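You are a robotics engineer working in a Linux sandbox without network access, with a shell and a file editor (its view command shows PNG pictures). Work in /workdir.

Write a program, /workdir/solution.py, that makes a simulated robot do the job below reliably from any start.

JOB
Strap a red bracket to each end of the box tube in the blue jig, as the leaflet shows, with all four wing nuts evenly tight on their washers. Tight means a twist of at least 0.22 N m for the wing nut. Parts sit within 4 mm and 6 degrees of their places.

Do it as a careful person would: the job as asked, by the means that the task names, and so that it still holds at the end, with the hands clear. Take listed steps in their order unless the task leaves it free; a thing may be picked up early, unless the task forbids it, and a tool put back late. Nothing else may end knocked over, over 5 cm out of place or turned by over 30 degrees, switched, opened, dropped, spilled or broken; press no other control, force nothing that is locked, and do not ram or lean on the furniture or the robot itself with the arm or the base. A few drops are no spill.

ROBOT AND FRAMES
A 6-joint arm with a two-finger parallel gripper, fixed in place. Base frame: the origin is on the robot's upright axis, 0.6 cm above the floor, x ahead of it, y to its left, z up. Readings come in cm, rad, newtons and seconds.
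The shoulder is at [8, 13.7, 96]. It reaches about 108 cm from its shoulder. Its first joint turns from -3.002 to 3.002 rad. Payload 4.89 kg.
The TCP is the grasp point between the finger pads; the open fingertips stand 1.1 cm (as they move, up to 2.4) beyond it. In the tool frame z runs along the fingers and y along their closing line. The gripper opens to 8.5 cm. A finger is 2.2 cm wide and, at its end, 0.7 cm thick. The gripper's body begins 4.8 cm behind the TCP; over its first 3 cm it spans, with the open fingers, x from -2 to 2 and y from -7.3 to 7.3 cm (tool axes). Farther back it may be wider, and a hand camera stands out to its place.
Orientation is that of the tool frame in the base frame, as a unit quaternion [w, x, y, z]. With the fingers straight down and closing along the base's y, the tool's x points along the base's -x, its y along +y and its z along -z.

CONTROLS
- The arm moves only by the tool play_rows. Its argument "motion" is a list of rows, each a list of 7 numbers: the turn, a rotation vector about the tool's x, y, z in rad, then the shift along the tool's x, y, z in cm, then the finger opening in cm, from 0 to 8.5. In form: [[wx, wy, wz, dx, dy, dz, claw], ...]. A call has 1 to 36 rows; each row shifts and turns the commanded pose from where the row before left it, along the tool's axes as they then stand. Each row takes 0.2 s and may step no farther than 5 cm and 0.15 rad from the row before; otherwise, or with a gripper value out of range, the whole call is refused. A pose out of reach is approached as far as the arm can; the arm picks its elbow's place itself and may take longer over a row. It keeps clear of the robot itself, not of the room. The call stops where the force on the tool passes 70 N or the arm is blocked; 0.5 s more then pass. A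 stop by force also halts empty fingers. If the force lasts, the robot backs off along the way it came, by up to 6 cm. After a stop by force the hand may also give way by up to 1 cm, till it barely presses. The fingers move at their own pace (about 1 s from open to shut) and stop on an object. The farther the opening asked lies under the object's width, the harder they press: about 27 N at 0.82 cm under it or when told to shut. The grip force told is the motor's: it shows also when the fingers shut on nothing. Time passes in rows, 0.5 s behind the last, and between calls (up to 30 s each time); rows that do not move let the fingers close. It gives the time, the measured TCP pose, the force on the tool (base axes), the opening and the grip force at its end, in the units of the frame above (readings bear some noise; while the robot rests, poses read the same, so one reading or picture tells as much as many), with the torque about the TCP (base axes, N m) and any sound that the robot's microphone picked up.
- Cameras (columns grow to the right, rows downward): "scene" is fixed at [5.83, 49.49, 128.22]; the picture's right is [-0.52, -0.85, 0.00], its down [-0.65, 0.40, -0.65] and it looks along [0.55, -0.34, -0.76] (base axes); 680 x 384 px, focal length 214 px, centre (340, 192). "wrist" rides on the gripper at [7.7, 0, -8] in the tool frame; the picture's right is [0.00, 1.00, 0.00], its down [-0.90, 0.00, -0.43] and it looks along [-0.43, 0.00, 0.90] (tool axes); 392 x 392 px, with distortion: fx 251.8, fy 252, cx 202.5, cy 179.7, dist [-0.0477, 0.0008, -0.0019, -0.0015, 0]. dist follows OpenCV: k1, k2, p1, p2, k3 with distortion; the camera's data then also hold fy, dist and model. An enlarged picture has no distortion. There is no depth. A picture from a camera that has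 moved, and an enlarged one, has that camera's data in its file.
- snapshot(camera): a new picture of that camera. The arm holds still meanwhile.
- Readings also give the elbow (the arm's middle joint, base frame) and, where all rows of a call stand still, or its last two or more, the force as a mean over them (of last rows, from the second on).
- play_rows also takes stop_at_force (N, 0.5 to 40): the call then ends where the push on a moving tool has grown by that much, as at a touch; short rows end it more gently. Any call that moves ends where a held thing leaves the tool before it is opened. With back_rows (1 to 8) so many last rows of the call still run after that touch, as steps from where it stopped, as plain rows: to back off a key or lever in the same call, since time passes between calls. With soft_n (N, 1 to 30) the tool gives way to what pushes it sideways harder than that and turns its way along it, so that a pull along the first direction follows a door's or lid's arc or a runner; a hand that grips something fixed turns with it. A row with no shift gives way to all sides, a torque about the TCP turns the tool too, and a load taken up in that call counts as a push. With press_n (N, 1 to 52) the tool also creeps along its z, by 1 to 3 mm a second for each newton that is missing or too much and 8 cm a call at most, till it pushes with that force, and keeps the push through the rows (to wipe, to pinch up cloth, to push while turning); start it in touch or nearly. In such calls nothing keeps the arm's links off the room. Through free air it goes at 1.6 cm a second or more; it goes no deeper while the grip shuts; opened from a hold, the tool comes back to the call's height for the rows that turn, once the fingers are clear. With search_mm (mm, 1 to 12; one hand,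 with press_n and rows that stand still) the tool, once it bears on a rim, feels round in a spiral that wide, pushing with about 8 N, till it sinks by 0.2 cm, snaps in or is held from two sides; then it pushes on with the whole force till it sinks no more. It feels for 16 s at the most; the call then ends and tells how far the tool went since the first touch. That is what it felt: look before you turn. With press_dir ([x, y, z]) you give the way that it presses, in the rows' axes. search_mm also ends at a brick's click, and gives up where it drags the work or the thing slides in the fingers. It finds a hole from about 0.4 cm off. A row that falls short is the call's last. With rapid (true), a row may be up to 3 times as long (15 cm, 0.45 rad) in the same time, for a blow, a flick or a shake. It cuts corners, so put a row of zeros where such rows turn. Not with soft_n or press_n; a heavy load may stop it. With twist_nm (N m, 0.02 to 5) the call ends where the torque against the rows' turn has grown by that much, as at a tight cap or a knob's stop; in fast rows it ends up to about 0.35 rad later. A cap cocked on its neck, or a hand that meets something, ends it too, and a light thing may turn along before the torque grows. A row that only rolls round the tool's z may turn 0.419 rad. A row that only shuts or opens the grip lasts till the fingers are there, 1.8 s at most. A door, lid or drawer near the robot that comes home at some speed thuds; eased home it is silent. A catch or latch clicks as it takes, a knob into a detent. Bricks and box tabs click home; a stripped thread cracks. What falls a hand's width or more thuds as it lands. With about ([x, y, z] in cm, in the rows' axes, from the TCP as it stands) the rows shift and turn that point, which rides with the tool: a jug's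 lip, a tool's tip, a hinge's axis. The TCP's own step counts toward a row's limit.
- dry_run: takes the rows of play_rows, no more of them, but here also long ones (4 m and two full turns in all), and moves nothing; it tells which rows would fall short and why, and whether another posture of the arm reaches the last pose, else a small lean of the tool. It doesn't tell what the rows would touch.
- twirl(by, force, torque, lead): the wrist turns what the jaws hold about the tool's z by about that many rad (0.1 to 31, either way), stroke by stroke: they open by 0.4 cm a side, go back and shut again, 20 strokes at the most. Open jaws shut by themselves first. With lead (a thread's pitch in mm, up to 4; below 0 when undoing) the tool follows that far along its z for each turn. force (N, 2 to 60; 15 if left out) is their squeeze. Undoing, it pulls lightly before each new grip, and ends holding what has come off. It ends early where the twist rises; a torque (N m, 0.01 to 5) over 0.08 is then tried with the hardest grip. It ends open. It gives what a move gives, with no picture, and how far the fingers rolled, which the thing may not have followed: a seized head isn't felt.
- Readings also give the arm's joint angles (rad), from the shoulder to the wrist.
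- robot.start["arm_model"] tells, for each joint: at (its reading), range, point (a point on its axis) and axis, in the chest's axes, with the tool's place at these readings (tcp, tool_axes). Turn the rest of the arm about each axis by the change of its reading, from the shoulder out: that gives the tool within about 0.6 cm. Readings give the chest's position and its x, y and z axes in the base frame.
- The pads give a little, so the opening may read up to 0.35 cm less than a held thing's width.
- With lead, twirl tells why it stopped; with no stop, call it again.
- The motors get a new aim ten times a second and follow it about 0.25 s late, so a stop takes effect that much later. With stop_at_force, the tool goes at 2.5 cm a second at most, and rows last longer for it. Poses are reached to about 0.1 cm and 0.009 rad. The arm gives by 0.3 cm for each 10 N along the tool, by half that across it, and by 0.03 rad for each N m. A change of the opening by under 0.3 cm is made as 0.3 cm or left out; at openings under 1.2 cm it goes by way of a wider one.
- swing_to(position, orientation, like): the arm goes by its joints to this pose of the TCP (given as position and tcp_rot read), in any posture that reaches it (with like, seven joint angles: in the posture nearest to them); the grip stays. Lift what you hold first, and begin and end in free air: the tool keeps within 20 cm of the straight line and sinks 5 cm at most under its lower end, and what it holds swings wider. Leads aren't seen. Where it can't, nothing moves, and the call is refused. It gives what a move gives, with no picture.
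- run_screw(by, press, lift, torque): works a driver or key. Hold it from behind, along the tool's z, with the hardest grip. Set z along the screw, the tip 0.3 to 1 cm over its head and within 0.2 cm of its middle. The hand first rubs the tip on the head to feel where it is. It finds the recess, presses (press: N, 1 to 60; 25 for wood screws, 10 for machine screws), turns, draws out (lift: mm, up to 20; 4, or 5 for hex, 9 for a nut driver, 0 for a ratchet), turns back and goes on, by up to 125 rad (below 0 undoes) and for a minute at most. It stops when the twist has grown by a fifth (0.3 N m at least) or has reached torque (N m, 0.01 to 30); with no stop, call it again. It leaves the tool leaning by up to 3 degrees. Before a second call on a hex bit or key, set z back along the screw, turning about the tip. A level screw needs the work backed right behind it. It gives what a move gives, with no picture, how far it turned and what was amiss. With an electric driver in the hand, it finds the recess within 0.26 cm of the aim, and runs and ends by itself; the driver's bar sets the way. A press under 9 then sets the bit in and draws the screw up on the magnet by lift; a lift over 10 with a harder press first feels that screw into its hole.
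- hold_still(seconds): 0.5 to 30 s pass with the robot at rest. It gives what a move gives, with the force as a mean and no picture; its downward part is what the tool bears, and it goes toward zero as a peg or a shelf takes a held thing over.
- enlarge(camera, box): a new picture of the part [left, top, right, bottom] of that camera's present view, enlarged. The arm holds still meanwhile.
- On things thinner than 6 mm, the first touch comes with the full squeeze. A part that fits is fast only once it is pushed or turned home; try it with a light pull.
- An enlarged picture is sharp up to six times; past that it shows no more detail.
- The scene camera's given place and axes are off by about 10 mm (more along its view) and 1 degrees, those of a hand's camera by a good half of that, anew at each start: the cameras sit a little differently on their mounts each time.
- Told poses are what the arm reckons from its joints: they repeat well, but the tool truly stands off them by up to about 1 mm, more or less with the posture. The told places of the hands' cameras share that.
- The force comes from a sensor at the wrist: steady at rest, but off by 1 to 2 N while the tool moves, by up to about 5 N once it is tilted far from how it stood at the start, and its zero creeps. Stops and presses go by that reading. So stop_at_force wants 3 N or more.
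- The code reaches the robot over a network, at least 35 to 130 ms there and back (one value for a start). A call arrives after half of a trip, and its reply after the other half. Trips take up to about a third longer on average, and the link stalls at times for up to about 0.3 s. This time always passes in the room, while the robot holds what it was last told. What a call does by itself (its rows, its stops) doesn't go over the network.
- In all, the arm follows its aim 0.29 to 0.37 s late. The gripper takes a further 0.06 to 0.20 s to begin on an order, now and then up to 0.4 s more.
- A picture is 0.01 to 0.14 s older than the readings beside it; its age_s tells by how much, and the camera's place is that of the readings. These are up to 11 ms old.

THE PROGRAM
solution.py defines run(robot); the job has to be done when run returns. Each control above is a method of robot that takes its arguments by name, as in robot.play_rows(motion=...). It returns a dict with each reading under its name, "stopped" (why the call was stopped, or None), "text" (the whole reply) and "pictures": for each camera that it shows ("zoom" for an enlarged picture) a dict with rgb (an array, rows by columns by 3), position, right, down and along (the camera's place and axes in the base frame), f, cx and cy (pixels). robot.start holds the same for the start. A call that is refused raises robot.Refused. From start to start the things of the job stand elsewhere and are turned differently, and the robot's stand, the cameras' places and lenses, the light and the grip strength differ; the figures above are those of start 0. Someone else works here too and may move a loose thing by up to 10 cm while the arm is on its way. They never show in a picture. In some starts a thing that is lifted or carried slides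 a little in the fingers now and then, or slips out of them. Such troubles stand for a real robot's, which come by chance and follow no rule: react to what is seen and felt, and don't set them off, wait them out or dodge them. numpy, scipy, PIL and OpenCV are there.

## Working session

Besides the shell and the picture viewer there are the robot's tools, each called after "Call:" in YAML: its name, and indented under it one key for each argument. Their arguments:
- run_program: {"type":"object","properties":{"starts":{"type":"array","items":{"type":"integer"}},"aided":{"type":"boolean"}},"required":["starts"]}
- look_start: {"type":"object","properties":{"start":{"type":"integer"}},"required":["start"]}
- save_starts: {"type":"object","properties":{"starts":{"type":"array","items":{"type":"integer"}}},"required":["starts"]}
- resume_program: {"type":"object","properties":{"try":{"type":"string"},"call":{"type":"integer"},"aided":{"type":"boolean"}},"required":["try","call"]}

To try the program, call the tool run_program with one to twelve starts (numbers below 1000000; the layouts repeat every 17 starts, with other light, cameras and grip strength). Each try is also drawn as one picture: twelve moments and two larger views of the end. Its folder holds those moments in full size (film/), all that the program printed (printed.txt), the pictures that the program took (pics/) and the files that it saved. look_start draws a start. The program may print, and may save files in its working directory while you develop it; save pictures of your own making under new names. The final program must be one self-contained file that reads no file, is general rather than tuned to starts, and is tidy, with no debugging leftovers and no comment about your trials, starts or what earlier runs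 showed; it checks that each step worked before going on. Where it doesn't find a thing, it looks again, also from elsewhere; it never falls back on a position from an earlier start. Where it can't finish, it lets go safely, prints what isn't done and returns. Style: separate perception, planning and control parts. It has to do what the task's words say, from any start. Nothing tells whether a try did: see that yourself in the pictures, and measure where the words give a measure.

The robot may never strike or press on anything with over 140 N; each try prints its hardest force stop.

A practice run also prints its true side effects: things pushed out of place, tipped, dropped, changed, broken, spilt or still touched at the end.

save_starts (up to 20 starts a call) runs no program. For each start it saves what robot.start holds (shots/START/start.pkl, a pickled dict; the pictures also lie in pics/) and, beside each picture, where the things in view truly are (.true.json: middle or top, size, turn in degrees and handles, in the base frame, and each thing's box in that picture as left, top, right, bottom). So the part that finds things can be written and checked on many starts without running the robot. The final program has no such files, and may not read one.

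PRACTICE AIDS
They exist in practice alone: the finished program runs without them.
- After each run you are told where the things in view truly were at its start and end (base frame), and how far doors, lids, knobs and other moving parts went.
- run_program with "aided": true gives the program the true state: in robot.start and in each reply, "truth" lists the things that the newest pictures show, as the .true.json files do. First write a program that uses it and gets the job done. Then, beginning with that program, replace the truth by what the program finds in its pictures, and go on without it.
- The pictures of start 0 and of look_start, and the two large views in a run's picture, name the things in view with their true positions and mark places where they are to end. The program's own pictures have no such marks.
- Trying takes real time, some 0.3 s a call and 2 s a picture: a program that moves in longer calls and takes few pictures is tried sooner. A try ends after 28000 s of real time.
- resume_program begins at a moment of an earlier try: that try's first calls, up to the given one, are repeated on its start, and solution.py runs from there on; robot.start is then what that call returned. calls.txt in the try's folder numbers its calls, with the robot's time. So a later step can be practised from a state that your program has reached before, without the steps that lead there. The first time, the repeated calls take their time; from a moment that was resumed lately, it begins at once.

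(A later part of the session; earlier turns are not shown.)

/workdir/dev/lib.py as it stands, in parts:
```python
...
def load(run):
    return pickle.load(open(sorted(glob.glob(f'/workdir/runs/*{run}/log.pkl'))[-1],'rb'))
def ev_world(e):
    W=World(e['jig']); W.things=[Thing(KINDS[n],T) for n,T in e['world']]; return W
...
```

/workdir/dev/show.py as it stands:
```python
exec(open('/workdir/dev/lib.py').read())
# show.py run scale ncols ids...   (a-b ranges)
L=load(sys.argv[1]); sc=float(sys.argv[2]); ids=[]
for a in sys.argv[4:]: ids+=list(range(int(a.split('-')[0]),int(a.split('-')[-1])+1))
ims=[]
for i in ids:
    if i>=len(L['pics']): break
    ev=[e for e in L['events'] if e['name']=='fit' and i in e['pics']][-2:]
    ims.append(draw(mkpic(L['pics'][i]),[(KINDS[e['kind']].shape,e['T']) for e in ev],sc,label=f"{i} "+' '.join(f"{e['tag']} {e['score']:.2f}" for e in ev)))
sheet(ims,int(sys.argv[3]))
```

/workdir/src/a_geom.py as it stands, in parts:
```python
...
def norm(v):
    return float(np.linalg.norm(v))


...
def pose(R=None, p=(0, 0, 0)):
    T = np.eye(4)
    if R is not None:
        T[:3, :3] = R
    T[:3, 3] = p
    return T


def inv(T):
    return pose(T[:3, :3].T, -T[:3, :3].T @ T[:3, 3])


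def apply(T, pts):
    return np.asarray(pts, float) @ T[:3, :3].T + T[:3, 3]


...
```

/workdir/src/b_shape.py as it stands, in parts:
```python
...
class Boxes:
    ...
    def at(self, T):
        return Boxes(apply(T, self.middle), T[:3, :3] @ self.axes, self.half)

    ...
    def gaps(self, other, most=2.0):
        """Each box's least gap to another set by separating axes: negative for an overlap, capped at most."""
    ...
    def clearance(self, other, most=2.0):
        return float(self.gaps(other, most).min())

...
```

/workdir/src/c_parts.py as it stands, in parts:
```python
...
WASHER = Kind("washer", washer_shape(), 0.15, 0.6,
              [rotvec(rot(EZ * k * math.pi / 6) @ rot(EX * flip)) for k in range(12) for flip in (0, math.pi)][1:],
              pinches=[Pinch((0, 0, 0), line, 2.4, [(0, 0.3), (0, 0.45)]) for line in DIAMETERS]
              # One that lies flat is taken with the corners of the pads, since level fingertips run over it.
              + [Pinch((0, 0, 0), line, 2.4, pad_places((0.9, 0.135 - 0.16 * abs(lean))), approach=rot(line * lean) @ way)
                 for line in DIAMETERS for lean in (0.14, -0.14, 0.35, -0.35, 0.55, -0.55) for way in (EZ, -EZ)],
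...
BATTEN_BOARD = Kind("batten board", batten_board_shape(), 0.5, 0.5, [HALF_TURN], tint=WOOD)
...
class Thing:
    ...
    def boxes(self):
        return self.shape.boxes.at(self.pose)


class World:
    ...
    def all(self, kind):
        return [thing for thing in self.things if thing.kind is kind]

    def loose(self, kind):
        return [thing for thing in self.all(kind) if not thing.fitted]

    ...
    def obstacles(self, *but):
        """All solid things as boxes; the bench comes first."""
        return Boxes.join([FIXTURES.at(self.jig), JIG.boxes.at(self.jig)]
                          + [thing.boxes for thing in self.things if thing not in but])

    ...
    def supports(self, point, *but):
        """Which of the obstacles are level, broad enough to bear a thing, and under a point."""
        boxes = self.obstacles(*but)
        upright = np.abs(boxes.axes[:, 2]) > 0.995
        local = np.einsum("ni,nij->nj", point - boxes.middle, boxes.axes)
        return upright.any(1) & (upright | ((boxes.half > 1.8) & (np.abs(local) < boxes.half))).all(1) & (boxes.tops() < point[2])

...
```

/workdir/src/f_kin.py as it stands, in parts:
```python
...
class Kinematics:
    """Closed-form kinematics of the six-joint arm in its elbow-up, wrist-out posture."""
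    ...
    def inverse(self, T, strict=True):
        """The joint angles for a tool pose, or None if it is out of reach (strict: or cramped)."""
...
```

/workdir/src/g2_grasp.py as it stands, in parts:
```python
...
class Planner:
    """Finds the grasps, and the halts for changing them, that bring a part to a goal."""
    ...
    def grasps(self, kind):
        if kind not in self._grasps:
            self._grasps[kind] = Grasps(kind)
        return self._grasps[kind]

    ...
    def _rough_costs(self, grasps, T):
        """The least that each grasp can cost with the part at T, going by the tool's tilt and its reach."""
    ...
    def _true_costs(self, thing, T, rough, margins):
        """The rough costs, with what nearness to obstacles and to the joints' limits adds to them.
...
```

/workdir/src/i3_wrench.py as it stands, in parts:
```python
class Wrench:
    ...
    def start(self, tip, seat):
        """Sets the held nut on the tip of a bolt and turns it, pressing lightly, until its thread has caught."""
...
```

Call:
run_program:
  starts: [53,55]

```text
start 53: the program ran to its end; ended at 1619 s after 823 calls; force stops 0; side effects: none; picture: runs/032_start53/film.png
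truly, at the start (base frame, cm): box tube middle [30.1, 75.3, 77.4], turned 145.0 degrees; black bolt strap middle [68.0, 59.4, 74.9], turned -22.0 degrees; red angle bracket middle [42.2, 61.8, 78.2], turned -139.0 degrees; large washer middle [80.1, 35.0, 76.7], turned -131.0 degrees; large washer middle [84.6, 31.1, 76.7], turned -131.0 degrees; black bolt strap middle [77.4, 50.6, 74.9], turned -43.0 degrees; red angle bracket middle [47.2, 56.1, 78.2], turned -139.0 degrees; large washer middle [83.3, 38.8, 76.7], turned -131.0 degrees; large washer middle [87.9, 34.9, 76.7], turned -131.0 degrees; wing nut middle [62.6, 24.8, 75.2], turned 169.0 degrees; wing nut middle [94.5, 38.7, 75.2], turned -167.0 degrees; wing nut middle [72.3, 19.9, 75.2], turned 2.0 degrees; wing nut middle [61.5, 33.0, 75.2], turned -9.0 degrees; batten board middle [44.3, 59.4, 77.1], turned -49.0 degrees
truly, at the end (base frame, cm): box tube middle [29.1, 75.2, 77.4], turned 142.0 degrees; black bolt strap middle [56.1, 54.0, 78.8], turned -136.0 degrees; red angle bracket middle [42.6, 61.3, 78.2], turned -136.0 degrees; large washer middle [80.1, 35.0, 76.7], turned -131.0 degrees; large washer middle [84.6, 31.1, 76.7], turned -131.0 degrees; black bolt strap middle [46.4, 76.8, 74.9], turned 14.0 degrees; red angle bracket middle [47.7, 55.8, 78.2], turned -136.0 degrees; large washer middle [83.3, 38.8, 76.7], turned -131.0 degrees; large washer middle [87.9, 34.9, 76.7], turned -131.0 degrees; wing nut middle [62.6, 24.8, 75.2], turned 169.0 degrees; wing nut middle [94.5, 38.7, 75.2], turned -167.0 degrees; wing nut middle [72.3, 19.9, 75.2], turned 2.0 degrees; wing nut middle [52.3, 37.1, 75.4], turned 13.0 degrees; peg board middle [80.7, 31.1, 75.7], turned -41.0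 degrees; batten board middle [44.8, 58.9, 77.1], turned -46.0 degrees; leaflet middle [78.0, 70.1, 89.1], turned -45.0 degrees
Setback: the strap does not sit in the fingers as it should.
Setback: the strap does not sit in the fingers as it should.
Setback: the strap does not sit in the fingers as it should.
Setback: the strap does not sit in the fingers as it should.
Setback: the strap does not sit in the fingers as it should.
Setback: no clear way for the strap.
Setback: the strap does not sit in the fingers as it should.
Setback: the strap does not sit in the fingers as it should.
Setback: the strap does not sit in the fingers as it should.
Setback: the strap does not sit in the fingers as it should.
Setback: the strap does not sit in the fingers as it should.
Setback: a move was cut short (stopped in row 16: the held thing left the tool; the commanded pose is now the measured one).
Setback: the strap does not sit in the fingers as it should.
Setback: the strap does not sit in the fingers as it should.
Setback: the strap does not sit in the fingers as it should.
Setback: a move was cut short (stopped in row 17: the held thing left the tool; the commanded pose is now the measured one).
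Setback: the strap does not sit in the fingers as it should.
Setback: the strap does not sit in the fingers as it should.
Setback: no clear way for the strap.
Setback: a move was cut short (stopped in row 18: the held thing left the tool; the commanded pose is now the measured one).
Stopped: the right strap could not be put in place.
Not done: the right strap is not in its place; the tube is not in its place; the left bracket is not in its place; the right bracket is not in its place; the left rear washer is not in its place; the left front washer is not in its place; the right rear washer is not in its place; the right front washer is not in its place; the left rear wing nut is not in its place; the left front wing nut is not in its place; the right rear wing nut is not in its place; the right front wing nut is not in its place.

start 55: the program ran to its end; ended at 1240 s after 717 calls; force stops 0; side effects: none; picture: runs/032_start55/film.png
truly, at the start (base frame, cm): box tube middle [30.5, 78.9, 77.6], turned -126.0 degrees; black bolt strap middle [67.4, 68.6, 75.2], turned -21.0 degrees; red angle bracket middle [45.0, 77.6, 78.4], turned -143.0 degrees; large washer middle [84.9, 42.6, 76.9], turned -124.0 degrees; black bolt strap middle [76.6, 60.5, 75.2], turned -42.0 degrees; red angle bracket middle [49.5, 71.7, 78.4], turned -143.0 degrees; large washer middle [87.7, 46.8, 76.9], turned -124.0 degrees; wing nut middle [60.1, 36.7, 75.5], turned 83.0 degrees; wing nut middle [76.0, 43.0, 76.7], turned -50.0 degrees; wing nut middle [92.1, 44.8, 75.3], turned 108.0 degrees; wing nut middle [92.7, 52.7, 75.5], turned 77.0 degrees; square picket middle [85.1, 22.9, 85.3], turned -41.0 degrees; square picket middle [88.0, 26.3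, 85.3], turned -41.0 degrees; square picket middle [91.0, 29.7, 85.3], turned -41.0 degrees
truly, at the end (base frame, cm): box tube middle [62.6, 55.7, 78.7], turned -41.0 degrees; black bolt strap middle [55.5, 61.8, 79.1], turned 50.0 degrees; red angle bracket middle [69.9, 49.5, 80.1], turned 49.0 degrees; large washer middle [52.8, 58.6, 82.1], turned -142.0 degrees; large washer middle [58.1, 65.0, 82.1], turned -110.0 degrees; black bolt strap middle [69.6, 49.6, 79.1], turned -131.0 degrees; red angle bracket middle [55.2, 61.9, 80.1], turned -130.0 degrees; large washer middle [50.0, 68.0, 74.7], turned -144.0 degrees; large washer middle [72.4, 52.6, 82.1], turned -158.0 degrees; wing nut middle [60.1, 36.7, 75.5], turned 83.0 degrees; wing nut middle [53.0, 43.5, 75.7], turned -122.0 degrees; wing nut middle [92.7, 44.6, 75.3], turned 99.0 degrees; wing nut middle [92.7, 52.7, 75.5], turned 77.0 degrees; peg board middle [82.5, 41.4, 75.9], turned -30.0 degrees; leaflet middle [77.2, 78.9, 89.4], turned -42.0 degrees; square picket middle [88.0, 26.3, 85.3], turned -41.0 degrees
Setback: no clear way for the bracket.
Setback: the washer has been moved.
Setback: there is no way to get hold of the washer.
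Setback: there is no way to get hold of the washer.
Setback: there is no way to get hold of the washer.
Setback: there is no way to get hold of the washer.
Setback: there is no way to get hold of the washer.
Setback: there is no way to get hold of the washer.
Setback: there is no way to get hold of the washer.
Setback: there is no way to get hold of the washer.
Setback: there is no way to get hold of the washer.
Setback: there is no way to get hold of the washer.
Setback: there is no way to get hold of the washer.
Setback: there is no way to get hold of the washer.
Setback: there is no way to get hold of the washer.
Setback: there is no way to get hold of the washer.
Setback: there is no way to get hold of the washer.
Setback: there is no way to get hold of the washer.
Stopped: the right front washer could not be put in place.
Not done: the right front washer is not in its place; the left rear wing nut is not in its place; the left front wing nut is not in its place; the right rear wing nut is not in its place; the right front wing nut is not in its place.
```

```bash
cd /workdir; python dev/brief.py 032_start53 | sed 's/SETBACK the strap does not sit in the fingers as it should/NOSIT/' | cut -c1-210; echo; python dev/brief.py 032_start55 'state 19' | cut -c1-230
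```

```text
0@-1 0s: batten board.42 peg board.91 nut.66/90 nut.68/90 nut.69/90 nut.68/90
1@34 146s: [(40,36,3.8,1.4)] l.68 g3.76
2@35 181s:
3@35 181s: Lstrap strap.51/92 strap.50/92 [(2,2,0.78,0.4),(42,50,0.78,1.8)] l.54 g0.76
4@42 235s: Lstrap strap.50/92 tube.78 [(42,50,0.78,1.8)] l.60 g0.76 h.24 NOSIT
5@50 289s: Lstrap strap.47/92 [(52,40,0.78,1.8)] g0.76 h.21 NOSIT
6@54 334s: Lstrap strap.50/92 [(72,20,0.78,2.8)] g0.76 h.30 NOSIT
7@58 381s: Lstrap strap.47/92 rough hop strap 6.738 [ 0.  0. -1.] g0.92
8@61 424s: Lstrap strap.49/92 strap.49/92 bracket.88 [(42,50,0.78,1.8)] l.62 g0.76 h.22 NOSIT
9@72 488s: Lstrap strap.48/92 [(52,40,0.78,1.8)] g0.76 h.21 NOSIT
10@76 534s: Lstrap strap.49/92 [(72,20,0.78,2.5)] g0.76 h.64 SETBACK no clear way for the strap
11@80 582s: Lstrap strap.48/92 rough hop strap 7.362 [ 0.  0. -1.] g7.36
12@83 623s: Lstrap strap.50/92 [(42,50,0.78,1.8)] l.57 g0.76 h.28 NOSIT
13@88 667s: Lstrap strap.46/92 [(52,40,0.78,2.3)] g0.76 h.20 NOSIT
14@92 713s: Lstrap strap.50/92 [(72,20,0.78,2.6)] g0.76 h.66 h.66 H0.15 strap.67/0
15@100 772s: Rstrap [(2,2,0.25,0.3),(42,50,0.78,1.8)] l.50 g0.24
16@101 808s: Rstrap strap.49/92 [(42,50,0.78,1.8)] l.44 g0.76 h.19 NOSIT
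17@106 853s: Rstrap strap.48/92 [(42,50,0.78,2.4)] g0.76 h.29 NOSIT
18@110 904s: Rstrap strap.44/92 [(42,50,0.78,3.3)] g0.76 h.16 NOSIT
19@114 952s: Rstrap strap.49/92 rough hop strap 6.528 [ 0.  0. -1.] g0.76 stopped in row 16: the held thing left the tool; the commanded pose is now th SETBACK a move was cut short (stopped in row 16: the held 
20@117 987s: Rstrap strap.24/88 strap.47/92 tube.81 [(2,2,0.25,0.3),(42,50,0.78,1.8)] l.43 g0.24
21@130 1079s: Rstrap strap.47/92 [(42,50,0.78,1.8)] l.39 g0.76 h.19 NOSIT
22@135 1123s: Rstrap strap.49/92 [(42,50,0.78,3.3)] g0.76 h.28 NOSIT
23@139 1167s: Rstrap strap.49/92 [(42,50,0.78,3.3)] g0.76 h.21 NOSIT
24@143 1211s: Rstrap strap.48/92 rough hop strap 6.317 [ 0.  0. -1.] g0.76 stopped in row 17: the held thing left the tool; the commanded pose is now th SETBACK a move was cut short (stopped in row 17: the held
25@146 1245s: Rstrap strap.21/92 strap.45/92 tube.81 [(2,2,0.25,0.3),(42,50,0.78,1.8)] l.45 g0.24
26@159 1336s: Rstrap strap.48/92 [(42,50,0.78,1.8)] l.42 g0.76 h.18 NOSIT
27@164 1381s: Rstrap strap.48/92 [(42,50,0.78,3.3)] g0.76 h.18 NOSIT
28@168 1429s: Rstrap strap.47/92 [(42,50,0.78,3.8)] g0.76 h.39 SETBACK no clear way for the strap
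29@172 1474s: Rstrap strap.48/92 rough hop strap 6.108 [ 0.  0. -1.] g0.76 stopped in row 18: the held thing left the tool; the commanded pose is now th SETBACK a move was cut short (stopped in row 18: the held
30@175 1511s: Rstrap strap.15/76 strap.52/92 bracket.78 tube.67 [(2,2,0.25,0.3),(42,50,0.78,1.8)] l.50 g0.24
31@191 1612s: Rstrap
32@191 1612s: real 1056.934 cpu 194.556


0@-1 0s: batten board.84 peg board.86 nut.69/123 nut.00/0 nut.66/90 nut.63/90
1@30 124s: washer.83 [(40,36,3.8,1.4)] l.75 g1.58
2@34 165s:
3@34 165s: Lstrap strap.51/92 strap.57/92 [(2,2,0.25,0.4),(42,50,0.78,1.8)] l.49 g0.23
4@40 214s: Lstrap strap.51/92 [(42,50,0.78,1.8)] l.53 g0.76 h.64 h.62 H0.03 strap.60/0
5@49 274s: Rstrap [(2,2,0.25,0.5),(42,50,0.78,1.8)] l.47 g0.23
6@50 308s: Rstrap strap.50/92 [(42,50,0.78,1.8)] l.49 g0.76 h.63 h.62 H0.00 strap.64/0
7@59 373s: tube tube.84 [(0,0,4.0,0.2)] l.85 g3.99 h.91 h.87 H0.03 tube.69
8@68 425s: Lbracket strap.63/0 bracket.84 [(0,0,3.8,0.3)] l.84 g3.80 h.77 h.75 H0.05 bracket.75
9@80 483s: Rbracket strap.64/0 bracket.72 [(0,0,3.8,0.5)] l.84 g3.76 h.78 h.81 H0.03 bracket.82
10@92 542s: LRwasher strap.64/0 washer.83 washer.82 [(8,8,2.4,2.5)] l.88 g2.41 h.83 h.81 H-0.55 washer.53 washer.51
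11@109 620s: bracket.09 Lbracket strap.55/0 bracket.83 bracket.75 washer.50 washer.40 washer.82 rough hop bracket 5.954 [ 0.  0. -1.] l.81 g3.80 SETBACK no clear way for the bracket
12@134 750s: Lbracket strap.57/0 bracket.85 bracket.81 [(29,10,3.8,2.0)] l.77 g3.80 h.80 h.75 H0.03 bracket.74
13@149 819s: LRwasher strap.54/0 [(8,8,2.4,1.8)] l.12 SETBACK the washer has been moved
14@153 830s: LRwasher washer.19 washer.82 washer.12 washer.00 washer.00 [(8,8,2.4,2.0)] l.89 g2.21 h.90 h.91 H-0.36 washer.86
15@174 920s: LFwasher strap.60/0 washer.84 [(0,0,2.4,1.3)] l.85 g2.38 h.88 h.91 H-0.03 washer.88
16@186 978s: RRwasher strap.60/0 [(20,20,2.4,2.0)] l.78 g2.24 h.82 h.89 H-0.24 washer.88
17@195 1027s: RFwasher strap.58/0 washer.80 SETBACK there is no way to get hold of the washer
18@208 1072s: RFwasher washer.79 SETBACK there is no way to get hold of the washer
```

```bash
cd /workdir && python dev/show.py 032_start53 1.0 4 49 50 54 58 80 106 110 172
```

```text
(no output)
```

View /workdir/v/a.png

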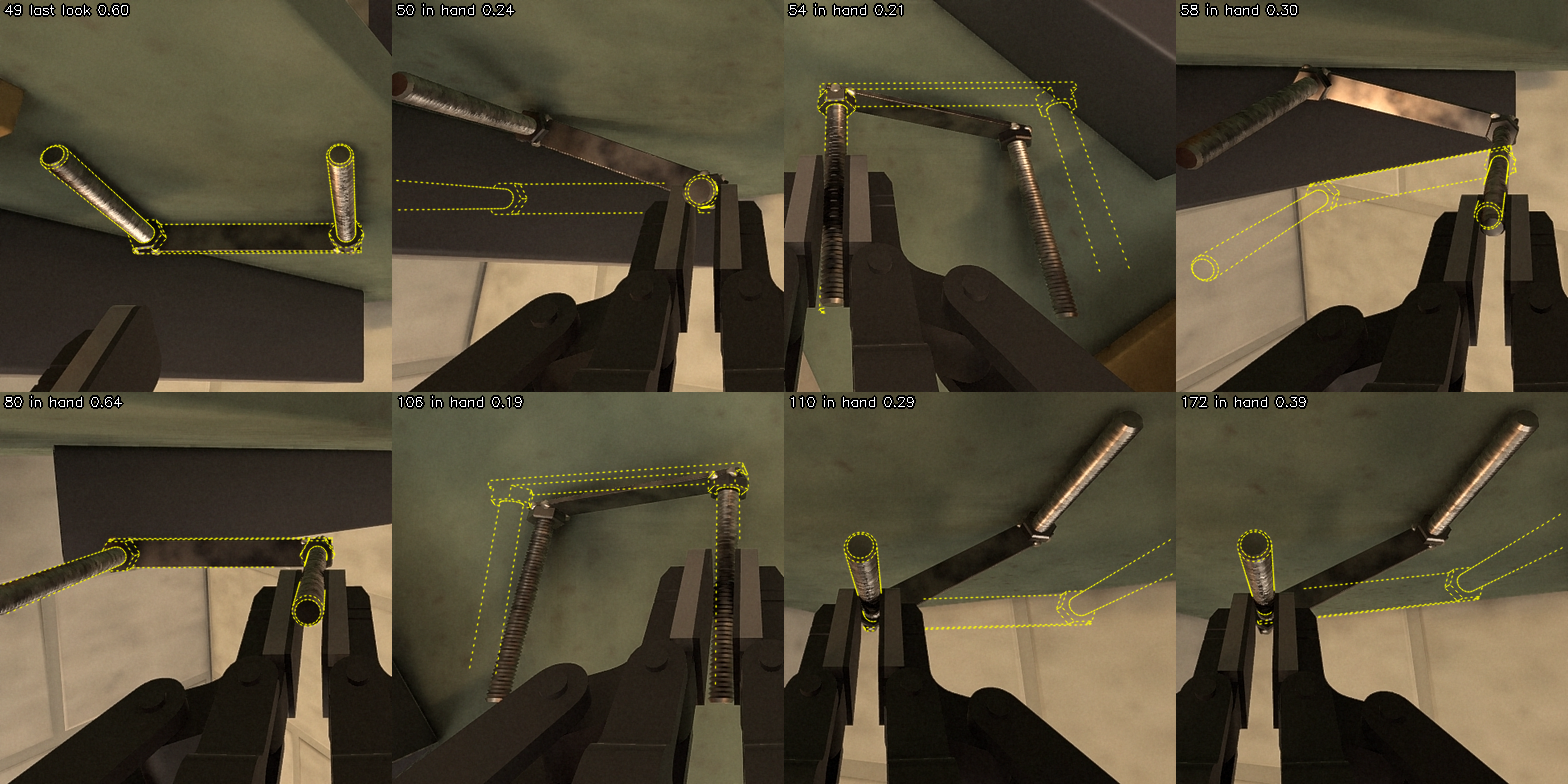

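```bash
cd /workdir && for r in 032_start53 032_start55 028_start0 028_start1 028_start7 028_start8; do echo $r; grep -E -A1 "gripped 0.7" runs/$r/log.txt | grep -E "gripped|in hand" | sed -E 's/ of 0.780//; s/ at \[[^]]*\]//; s/\| truth.*//' | cut -c1-120 | head -$([ $r = 032_start53 ] && echo 20 || echo 4); done
```

```text
032_start53
[42|113] gripped 0.760 20.200 F [-0.6  0.1  0.2] off [ 0.023 -0.041  0.004]
[49|141] gripped 0.760 19.700 F [-1.6  0.9  0.5] off [-0.016  0.114  0.004]
[50|144] in hand strap 0.24 tilt 79.5 moved [0.02 0.01 0.01] [ 0.7 12.5  0.3] 
[53|165] gripped 0.760 20.000 F [-1.5  1.2  1.4] off [-0.02   0.075  0.044]
[54|168] in hand strap 0.21 tilt 82.4 moved [-0.06 -0.   -0.02] [ 0.5 -9.8 -0. ] 
[57|189] gripped 0.760 20.000 F [-2.   1.7  1.3] off [ 0.008 -0.01   0.002]
[58|192] in hand strap 0.30 tilt 89.6 moved [0.09 0.01 0.02] [  2.9   2.3 -10.5] 
[71|247] gripped 0.760 19.600 F [-2.5  0.6  1.5] off [0.022 0.018 0.023]
[72|250] in hand strap 0.22 tilt 80.0 moved [ 0.   -0.01 -0.02] [ 0.5 11.8  0.2] 
[75|271] gripped 0.760 19.900 F [-2.5  1.   1.1] off [-0.057  0.074 -0.035]
[76|274] in hand strap 0.21 tilt 82.2 moved [-0.04 -0.   -0.03] [ 0.  -9.7 -1. ] 
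[79|295] gripped 0.760 19.600 F [-2.3  1.7  1.4] off [0.023 0.048 0.039]
[80|298] in hand strap 0.64 tilt 91.9 moved [-0.02 -0.    0.02] [ 0.2 -0.6  0. ] 
[87|340] gripped 0.760 19.700 F [-2.1  0.2  0.6] off [-0.028 -0.008 -0.025]
[88|343] in hand strap 0.28 tilt 78.9 moved [0.07 0.01 0.04] [ 0.3 13.1  0.2] 
[91|364] gripped 0.760 18.900 F [-2.4  0.   0.9] off [-0.016  0.011  0.016]
[92|367] in hand strap 0.20 tilt 83.1 moved [-0.07  0.   -0.  ] [ 0.2 -8.6 -1. ] 
[95|388] gripped 0.760 20.000 F [-2.3  1.   1.4] off [ 0.012 -0.014 -0.006]
[96|391] in hand strap 0.66 tilt 91.7 moved [-0.    0.01  0.02] [-0.   0.  -0.3] 
[105|435] gripped 0.760 20.100 F [-1.8  0.8 -0.5] off [ 0.032  0.072 -0.022]
032_start55
[44|131] gripped 0.760 71.900 F [ 0.5 -1.4 -0.9] off [-0.08  -0.065  0.008]
[45|134] in hand strap 0.64 tilt 92.0 moved [-0.04  0.02 -0.01] [-0.5 -0.  -0.3] 
[54|179] gripped 0.760 71.700 F [ 0.1 -0.2 -1.4] off [-0.055  0.072 -0.042]
[55|182] in hand strap 0.63 tilt 92.0 moved [-0.06  0.02 -0.01] [ 0.  -0.1  0.2] 
028_start0
[46|157] gripped 0.740 26.500 F [ 0.4 -0.3  0.9] off [0.047 0.058 0.024]
[50|179] gripped 0.740 26.200 F [-0.7 -0.5  1.7] off [0.011 0.028 0.047]
[51|182] in hand strap 0.65 tilt 92.3 moved [ 0.02 -0.   -0.03] [ 0.1 -0.4  0.2] 
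[59|210] gripped 0.740 27.100 F [-0.7 -0.1  0.8] off [0.039 0.003 0.025]
028_start1
[51|157] gripped 0.760 34.700 F [-0.5 -0.5  0.4] off [0.023 0.046 0.083]
[52|160] in hand strap 0.54 tilt 93.1 moved [-0.02 -0.   -0.02] [-0.6  1.1 -0.7] 
[61|205] gripped 0.760 35.600 F [-0.1 -0.1 -1. ] off [-0.079  0.016 -0.007]
[62|208] in hand strap 0.64 tilt 92.4 moved [-0.1   0.02 -0.  ] [ 0.5 -0.8 -0.3] 
028_start7
[44|117] gripped 0.760 68.600 F [ 1.2 -2.8  0.4] off [-0.048 -0.007 -0.034]
[45|120] in hand strap 0.61 tilt 92.2 moved [-0.01  0.02 -0.02] [ 0.1 -0.4  0.2] 
[66|185] gripped 0.760 68.500 F [-1.   0.8 -0.7] off [-0.038 -0.073 -0.018]
[67|188] in hand strap 0.59 tilt 93.9 moved [-0.14 -0.01  0.02] [0.  1.7 0.3] 
028_start8
[45|145] gripped 0.770 91.000 F [2.9 1.8 0.3] off [ 0.085 -0.004  0.012]
[46|148] in hand strap 0.48 tilt 94.7 moved [-0.06 -0.   -0.01] [-0.7  2.7 -0.3] 
[57|197] gripped 0.770 89.800 F [ 0.2 -0.8 -1.3] off [ 0.002 -0.069 -0.012]
[58|200] in hand strap 0.62 tilt 92.4 moved [-0.    0.03  0.  ] [-0.1 -0.5 -0.3] 
```

```bash
cd /workdir; sed -n '/state 10 /,/state 12 /p' runs/032_start55/log.txt | grep -v -E "at rest|recognise" | cut -c1-170 | head -32; python dev/show.py 032_start55 1.0 4 101-104 106 107 110 111
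```

```text
[92|295] state 10 t 542.100 real 383 cpu 88
[92|295] ===== left rear washer 542.100
[95|301] examine strap 0.64 at [-9.35  0.03  3.68] tilt 0.0 moved [ 0.02  0.   -0.  ] [-0.  0. -0.] 
[98|307] examine washer 0.83 at [19.94  9.08  1.5 ] tilt 0.0 moved [ 1.01  0.11 -0.05] [-1.1 -1.5 41.9] 
[100|311] examine washer 0.82 at [25.82 10.24  1.5 ] tilt 0.0 moved [ 0.96  0.49 -0.02] [-1.  -0.1 29.9] 
[100|311] plan washer 6 checked; [(8, 8, 2.4, 2.5)]
[101|313] last look washer 0.88 at [19.97  9.05  1.5 ] tilt 0.0 moved [ 0.03 -0.03  0.  ] [ 0.   0.  -0.6] 
[101|319] gripped 2.410 of 2.400 42.600 F [-0.4  0.   0.2] off [ 0.02   0.017 -0.041]
[102|322] in hand washer 0.83 at [19.98  9.05  5.51] tilt 0.6 moved [-0.04  0.01 -0.04] [-0.3 -0.5  0.5] 
[103|324] in hand washer 0.81 at [-9.42  4.1   9.13] tilt 0.8 moved [ 0.03 -0.   -0.03] [ 0.2  0.6 -0.3] 
[103|329] height -0.551 lateral [0.043 0.006] F [-0.6  0.   2.9] [ 0.07 -0.06  0.01] 2.410
[106|338] examine washer 0.53 at [-9.32  5.51  0.32] tilt 12.6 moved [-0.02  1.37 -6.13] [-12.8  -4.2 -63.1] 
[109|344] examine washer 0.51 at [-9.15  6.93  7.4 ] tilt 76.6 moved [0.17 1.42 7.09] [73.  44.2 -3.8] 
[109|344] state 11 t 620.100 real 450 cpu 93
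[112|350] examine bracket 0.09 at [-9.5   0.24  4.28] tilt 2.3 moved [ 0.19  0.21 -0.38] [2.1 0.7 1.7] 
[112|350] ===== left bracket 628.800
[115|356] examine strap 0.55 at [-9.4  -0.06  3.68] tilt 0.0 moved [-0.05 -0.09 -0.  ] [0.  0.  0.9] 
[118|362] examine bracket 0.83 at [-12.25   1.83   3.8 ] tilt 28.7 moved [-2.56  1.79 -0.86] [  3.1 -29.4 -60.3] 
[121|368] examine bracket 0.75 at [-12.27   1.84   3.8 ] tilt 28.6 moved [-0.02  0.02  0.  ] [-0.2  0.2 -0. ] 
[124|374] examine washer 0.50 at [-8.68  7.    0.72] tilt 81.8 moved [ 0.47  0.08 -6.68] [  9.   -9.9 -35.5] 
[127|380] examine washer 0.40 at [-8.77  6.81  1.33] tilt 88.4 moved [-0.1  -0.2   0.61] [ 6.6 -0.7 -1.5] 
[130|386] candidate washer 1.339 [21.8  4.1  1. ]
[133|392] examine washer 0.82 at [21.1   4.16  1.5 ] tilt 0.0 moved [-0.72  0.1   0.47] [-0.5 -1.2 13.9] 
[133|392] rough hop bracket 5.954 [ 0.  0. -1.]
[134|394] last look bracket 0.81 at [-12.22   1.83   3.8 ] tilt 28.6 moved [ 0.04 -0.01  0.  ] [ 0.  -0.  -0.1] 
[134|397] gripped 3.800 of 5.954 72.000 F [17.8 16.   2.3] off [-0.062  0.71  -0.396]
[134|399] SETBACK no clear way for the bracket
[134|406] state 12 t 749.700 real 598 cpu 173
```

View /workdir/v/a.png

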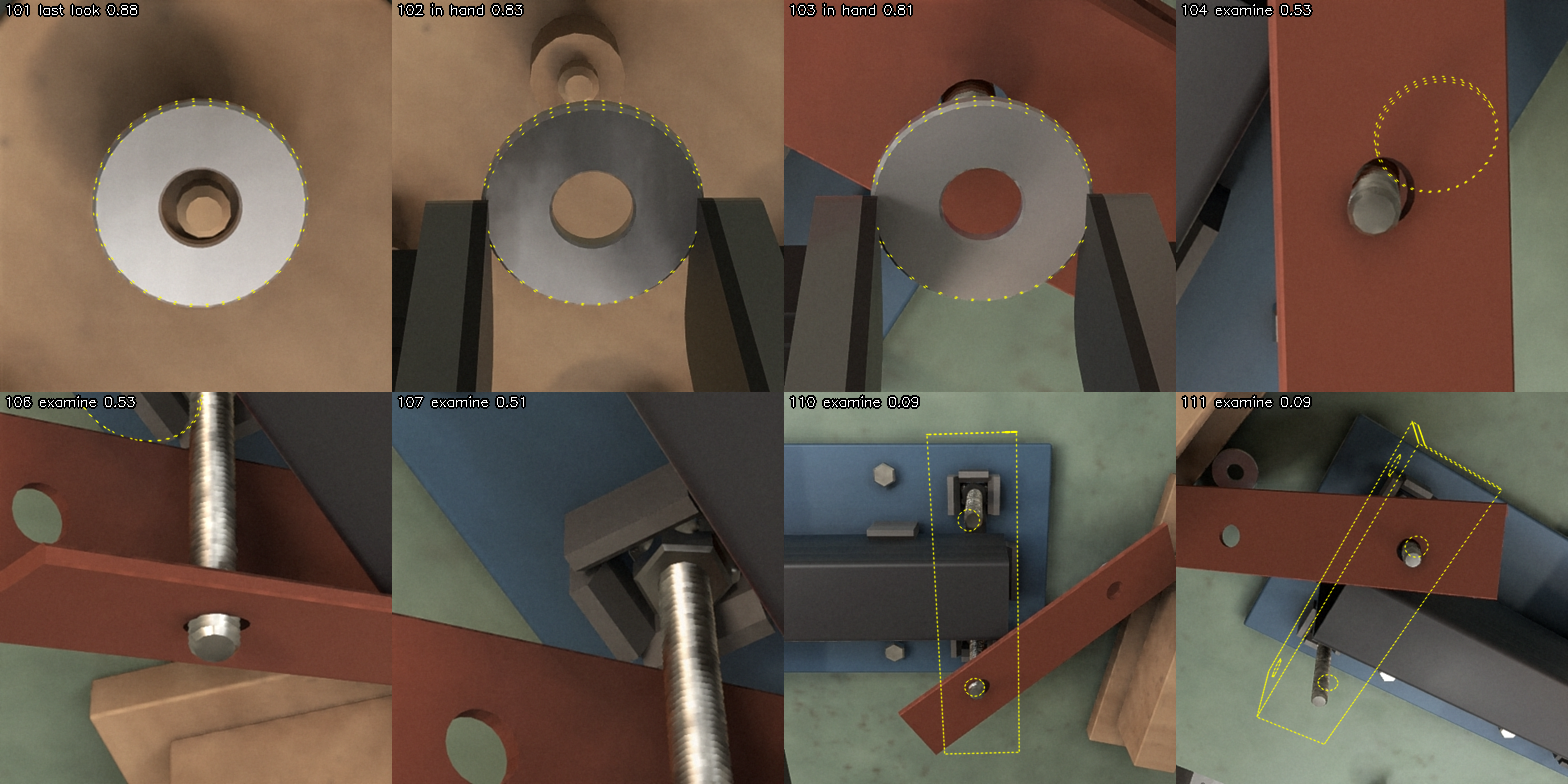

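```bash
cd /workdir && cat >> dev/lib.py <<'E'
def state_of(run,k):
    L=load(run); S=[e for e in L['events'] if e['name']=='state'][k]; W=ev_world(S); W.surveyed=True
    for t,(e,f,m) in zip(W.things,S['flags']): t.exact,t.fitted,t.misses=e,f,m
    return L,S,W,Kinematics(pickle.load(open('/workdir/shots/0/start.pkl','rb')))
E
cat > /tmp/t.py <<'E'
exec(open('/workdir/dev/lib.py').read())
L,S,W,kin=state_of('032_start55',18); P=Planner(kin,W)
for t in W.things: print(t.kind.name,apply(inv(W.jig),t.middle).round(1),t.fitted)
w=W.loose(WASHER)[0]; g=P.grasps(WASHER); r=P._rough_costs(g,w.pose); print(np.isfinite(r).sum(),len(r))
c=P._true_costs(w,w.pose,r,P.AT_START); print(np.isfinite(c).sum())
obs=W.obstacles(w); fl=W.supports(w.middle,w); idx=[k for k in np.nonzero(np.isfinite(r))[0]]
print('ik',sum(kin.inverse(w.pose@g.poses[k]) is not None for k in idx))
h=g.boxes(idx).at(w.pose); print(np.sort(h.gaps(obs[fl],.1).reshape(len(idx),-1).min(1))[[0,-1]],np.sort(h.gaps(obs[~fl],.6).reshape(len(idx),-1).min(1))[-8:])
E
python /tmp/t.py; python dev/show.py 032_start55 1.0 4 203-204 206-207
```

```text
leaflet [-4.7 27.6 13.9] False
bracket [-9.6  0.   4.6] True
bracket [9.7 0.2 4.6] True
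tube [0.  0.1 3.2] True
peg board [22.9  2.  -0.2] False
batten board [-24.6   4.3  -0.2] False
strap [9.4 0.  3.7] True
strap [-9.4 -0.1  3.7] True
washer [9.4 4.1 6.7] True
wing nut [29.5 11.3 -0.1] False
wing nut [  0.5 -14.9   0.5] False
wing nut [ 10.6 -16.    0. ] False
washer [-9.3 -4.2  6.7] True
washer [-9.5  4.   6.7] True
washer [-17.6   1.   -0.7] False
26 384
0
ik 26
[-0.2   -0.039] [-1.868 -1.788 -1.788 -1.752 -1.752 -1.732 -1.504 -1.377]
```

View /workdir/v/a.png

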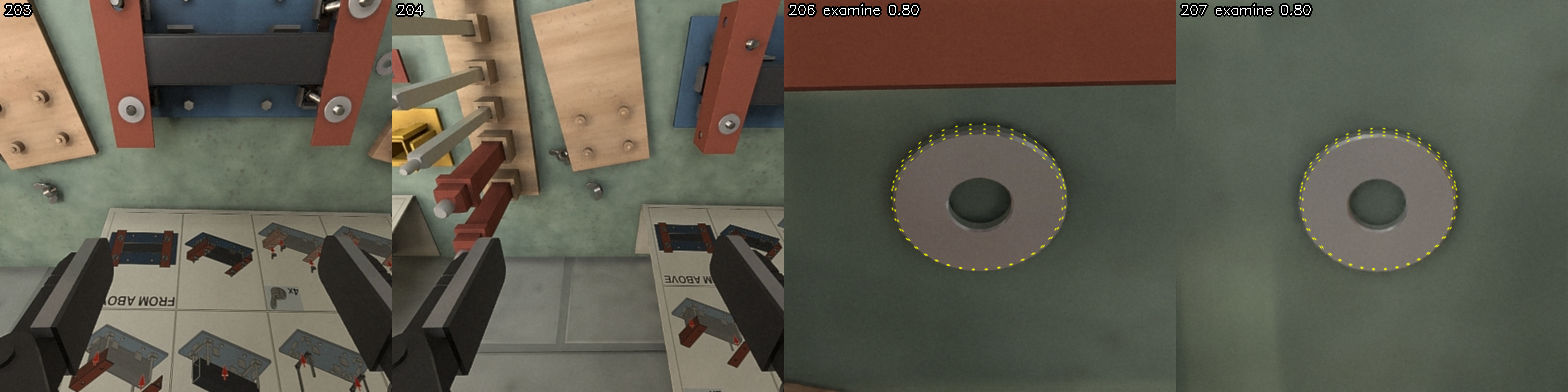

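```bash
cd /workdir && cat >> /tmp/t.py <<'E'
b=W.all(BATTEN_BOARD)[0]; print((inv(W.jig)@b.pose).round(2)); print(b.shape.boxes.middle,b.shape.boxes.half)
T=w.pose@g.poses; tilt=np.degrees(np.arccos(np.clip(-T[:,2,2],-1,1))).round()
print(dict(zip(*np.unique(tilt,return_counts=True))))
print(tilt[idx], np.linalg.norm((w.middle-kin.base)[:2]))
for k in idx[:26:3]:
    hb=g.boxes([k]).at(w.pose); print(k,tilt[k],[(t.kind.name,round(hb.clearance(t.boxes),1)) for t in W.things if t is not w and hb.clearance(t.boxes)<0.1])
E
python /tmp/t.py | tail -28; sed -n '/^class Shape/,$p' src/b_shape.py | head -60
```

```text
wing nut [ 10.6 -16.    0. ] False
washer [-9.3 -4.2  6.7] True
washer [-9.5  4.   6.7] True
washer [-17.6   1.   -0.7] False
26 384
0
ik 26
[-0.2   -0.039] [-1.868 -1.788 -1.788 -1.752 -1.752 -1.732 -1.504 -1.377]
[[  0.98   0.2    0.   -24.6 ]
 [ -0.2    0.98   0.     4.33]
 [ -0.    -0.     1.    -0.8 ]
 [  0.     0.     0.     1.  ]]
[[ 0.    0.    0.6 ]
 [-2.95  0.    3.3 ]
 [ 4.55  0.    3.3 ]] [[6.5 8.5 0.6]
 [1.1 7.2 2.1]
 [1.1 7.2 2.1]]
{np.float64(0.0): np.int64(8), np.float64(8.0): np.int64(16), np.float64(10.0): np.int64(16), np.float64(20.0): np.int64(32), np.float64(30.0): np.int64(16), np.float64(32.0): np.int64(16), np.float64(40.0): np.int64(16), np.float64(50.0): np.int64(16), np.float64(60.0): np.int64(16), np.float64(70.0): np.int64(16), np.float64(80.0): np.int64(16), np.float64(90.0): np.int64(16), np.float64(100.0): np.int64(16), np.float64(110.0): np.int64(16), np.float64(120.0): np.int64(16), np.float64(130.0): np.int64(16), np.float64(140.0): np.int64(16), np.float64(148.0): np.int64(16), np.float64(150.0): np.int64(16), np.float64(160.0): np.int64(32), np.float64(170.0): np.int64(16), np.float64(172.0): np.int64(16), np.float64(180.0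): np.int64(8)}
[ 0.  0.  0.  0.  8.  8.  8.  8. 20. 20. 20. 20. 32. 32.  8.  8.  8.  8. 20. 20. 20. 20. 32. 32. 32. 32.] 81.01398951542461
0 0.0 [('bracket', -0.8), ('tube', -0.2), ('batten board', -1.9)]
146 0.0 [('batten board', -1.9)]
301 8.0 [('bracket', -0.8), ('tube', -0.2), ('batten board', -1.9)]
311 20.0 [('bracket', -1.3), ('tube', -0.7), ('batten board', -2.2)]
324 32.0 [('bracket', -1.9), ('tube', -1.1), ('batten board', -2.4), ('washer', -0.0)]
343 8.0 [('bracket', -0.0), ('batten board', -1.8), ('strap', -0.5), ('washer', -0.2)]
356 20.0 [('bracket', 0.0), ('batten board', -1.5), ('strap', -0.3), ('washer', -0.2)]
366 20.0 [('batten board', -2.2)]
381 32.0 [('batten board', -2.6)]
class Shape:
    """A rigid thing made of convex pieces, with points along its edges for matching to pictures.

    rings are the rims of holes: (middle, normal, radius). step is the spacing of the edge points.
    """

    def __init__(self, pieces, step, rings=(), boxes=None):
        self.pieces, self.corners, self.step = pieces, np.concatenate(pieces), step
        self.boxes = Boxes.around(pieces) if boxes is None else boxes
        self.middle = (self.corners.min(0) + self.corners.max(0)) / 2
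        self.radius = float(np.linalg.norm(self.corners - self.middle, axis=1).max())
        faces, rows = [], []
        for piece in pieces:
            hull = ConvexHull(piece)
            faces.append(np.unique(hull.equations.round(6), axis=0))
            rows += self._edge_points(hull, step)
        for middle, normal, radius in rings:
            R = frame_zx(normal, (1, 0.1, 0.01))
            for a in np.linspace(0, 2 * math.pi, max(10, int(2 * math.pi * radius / step)), endpoint=False):
                rows.append((middle + radius * R @ heading(a), R @ heading(a + math.pi / 2), normal, normal, (1, 1, 0)))
        self.faces = np.concatenate(faces)
        self.first_face = np.cumsum([0] + [len(f) for f in faces[:-1]])
        rows = np.array(rows, float)
        p, n1, n2 = rows[:, 0], rows[:, 2], rows[:, 3]
        seam = (self._inside(p + 0.02 * (n2 - n1)) | self._inside(p + 0.02 * (n1 - n2)))
        seam &= ~self._inside(p + 0.02 * (n1 + n2)) & (np.abs((n1 * n2).sum(1)) < 0.01)
        rows = rows[~seam & ~self._inside(p)]
        self.points, self.tangents, self.side1, self.side2 = (rows[:, k] for k in range(4))
        self.sharp, self.weight = rows[:, 4, 0] > 0, rows[:, 4, 1]

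    @staticmethod
    def _edge_points(hull, step):
        rows = []
        for i, j in ((i, j) for i, near in enumerate(hull.neighbors) for j in near if j > i):
            n1, n2 = hull.equations[i, :3], hull.equations[j, :3]
            if n1 @ n2 < 0.9999:
                a, b = hull.points[np.intersect1d(hull.simplices[i], hull.simplices[j])]
                n = max(1, round(norm(b - a) / step))
                kind = (n1 @ n2 < 0.8, min(1.0, norm(b - a) / step), 0)
                rows += [(a + (k + 0.5) / n * (b - a), unit(b - a), n1, n2, kind) for k in range(n)]
        return rows

    def _inside(self, points):
        depth = points @ self.faces[:, :3].T + self.faces[:, 3]
        return (np.maximum.reduceat(depth, self.first_face, axis=1) < -0.005).any(1)

    def hides(self, eye, points):
        """Which points the thing hides from the eye; both are in its own frame."""
        depth = points @ self.faces[:, :3].T + self.faces[:, 3] + 0.01
        rate = (eye - points) @ self.faces[:, :3].T + 1e-12
        t = -depth / rate
        enter = np.maximum.reduceat(np.where(rate < 0, t, 0), self.first_face, axis=1)
        leave = np.minimum.reduceat(np.where(rate > 0, t, 1), self.first_face, axis=1)
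        return (np.maximum(enter, 0) < np.minimum(leave, 1)).any(1)

    def edges_seen(self, eye):
        """The edge points that show from an eye in the thing's frame, and their weights (outlines count most)."""
        look = eye - self.points
        front1, front2 = (look * self.side1).sum(1) > 0, (look * self.side2).sum(1) > 0
        index = np.nonzero((front1 != front2) | (self.sharp & front1))[0]
```

```bash
cd /workdir && sed -n '/^def strap_shape/,/^def nut_shape/p' src/c_parts.py; sed -n '/^@dataclass/,/^class Kind/p' src/c_parts.py; sed -n '/def resting/,$p' src/b_shape.py
```

```text
def strap_shape():
    """Its frame is under the middle of the bar, with z along the bolts."""
    bolt = lathe([(0.385, 0.75), (0.385, BOLT_TOP - 0.07), (0.31, BOLT_TOP)], (BOLT_X, 0), 20)
    head = lathe([(0.7, BAR), (0.7, 0.75)], (BOLT_X, 0), 6)
    return Shape([block((-4.7, 4.7), (-0.6, 0.6), (0, BAR)), *mirrored(head, "x"), *mirrored(bolt, "x")], 0.22)


def tube_shape():
    corner = [(11, 1.7 + 0.3 * math.cos(a), TUBE_HEIGHT / 2 - 0.3 + 0.3 * math.sin(a)) for a in np.radians([0, 30, 60, 90])]
    return Shape([np.concatenate(mirrored(np.array(corner), "xyz"))], 0.4)


def bracket_shape():
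    """Its frame is on top, midway between the bolt holes; the hanging flange is at +y."""
    holes = [(middle, normal, 0.475) for s in (1, -1) for middle, normal in (
        ((s * BOLT_X, 0, 0), EZ), ((s * BOLT_X, 0, -SHEET), -EZ),
        ((s * 6.13, 2.15, -2.15), EY), ((s * 6.13, 2.15 - SHEET, -2.15), -EY))]
    return Shape([block((-7.8, 7.8), (-1.65, 2.15), (-SHEET, 0)),
                  block((-7.8, 7.8), (2.15 - SHEET, 2.15), (-3.8, -SHEET))], 0.22, holes)


def washer_shape():
    half = WASHER_HEIGHT / 2
    return Shape([lathe([(r, s * z) for r, z in ((1.2, half - 0.04), (1.16, half)) for s in (1, -1)], sides=40)], 0.15,
                 [((0, 0, s * (half - 0.02)), s * EZ, 0.435) for s in (1, -1)])


def nut_shape():
@dataclass
class Pinch:
    """A place for the fingers on a part."""
    middle: tuple
    line: np.ndarray                # the closing line
    width: float
    places: list                    # where on the pads the middle may be
    cost: float = 0.0
    firm: bool = True               # whether it is exact enough for fitting the part
    second: np.ndarray = None       # from the middle to another contact that the pads must cover
    approach: np.ndarray = None     # the only way that the fingers may point


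class Kind:
    def resting(self, R, xy, floor):
        """The pose with this rotation whose middle is over xy and whose lowest corner is on the floor."""
        middle = R @ self.middle
        return pose(R, (xy[0] - middle[0], xy[1] - middle[1], floor - (self.corners @ R[2]).min()))
```

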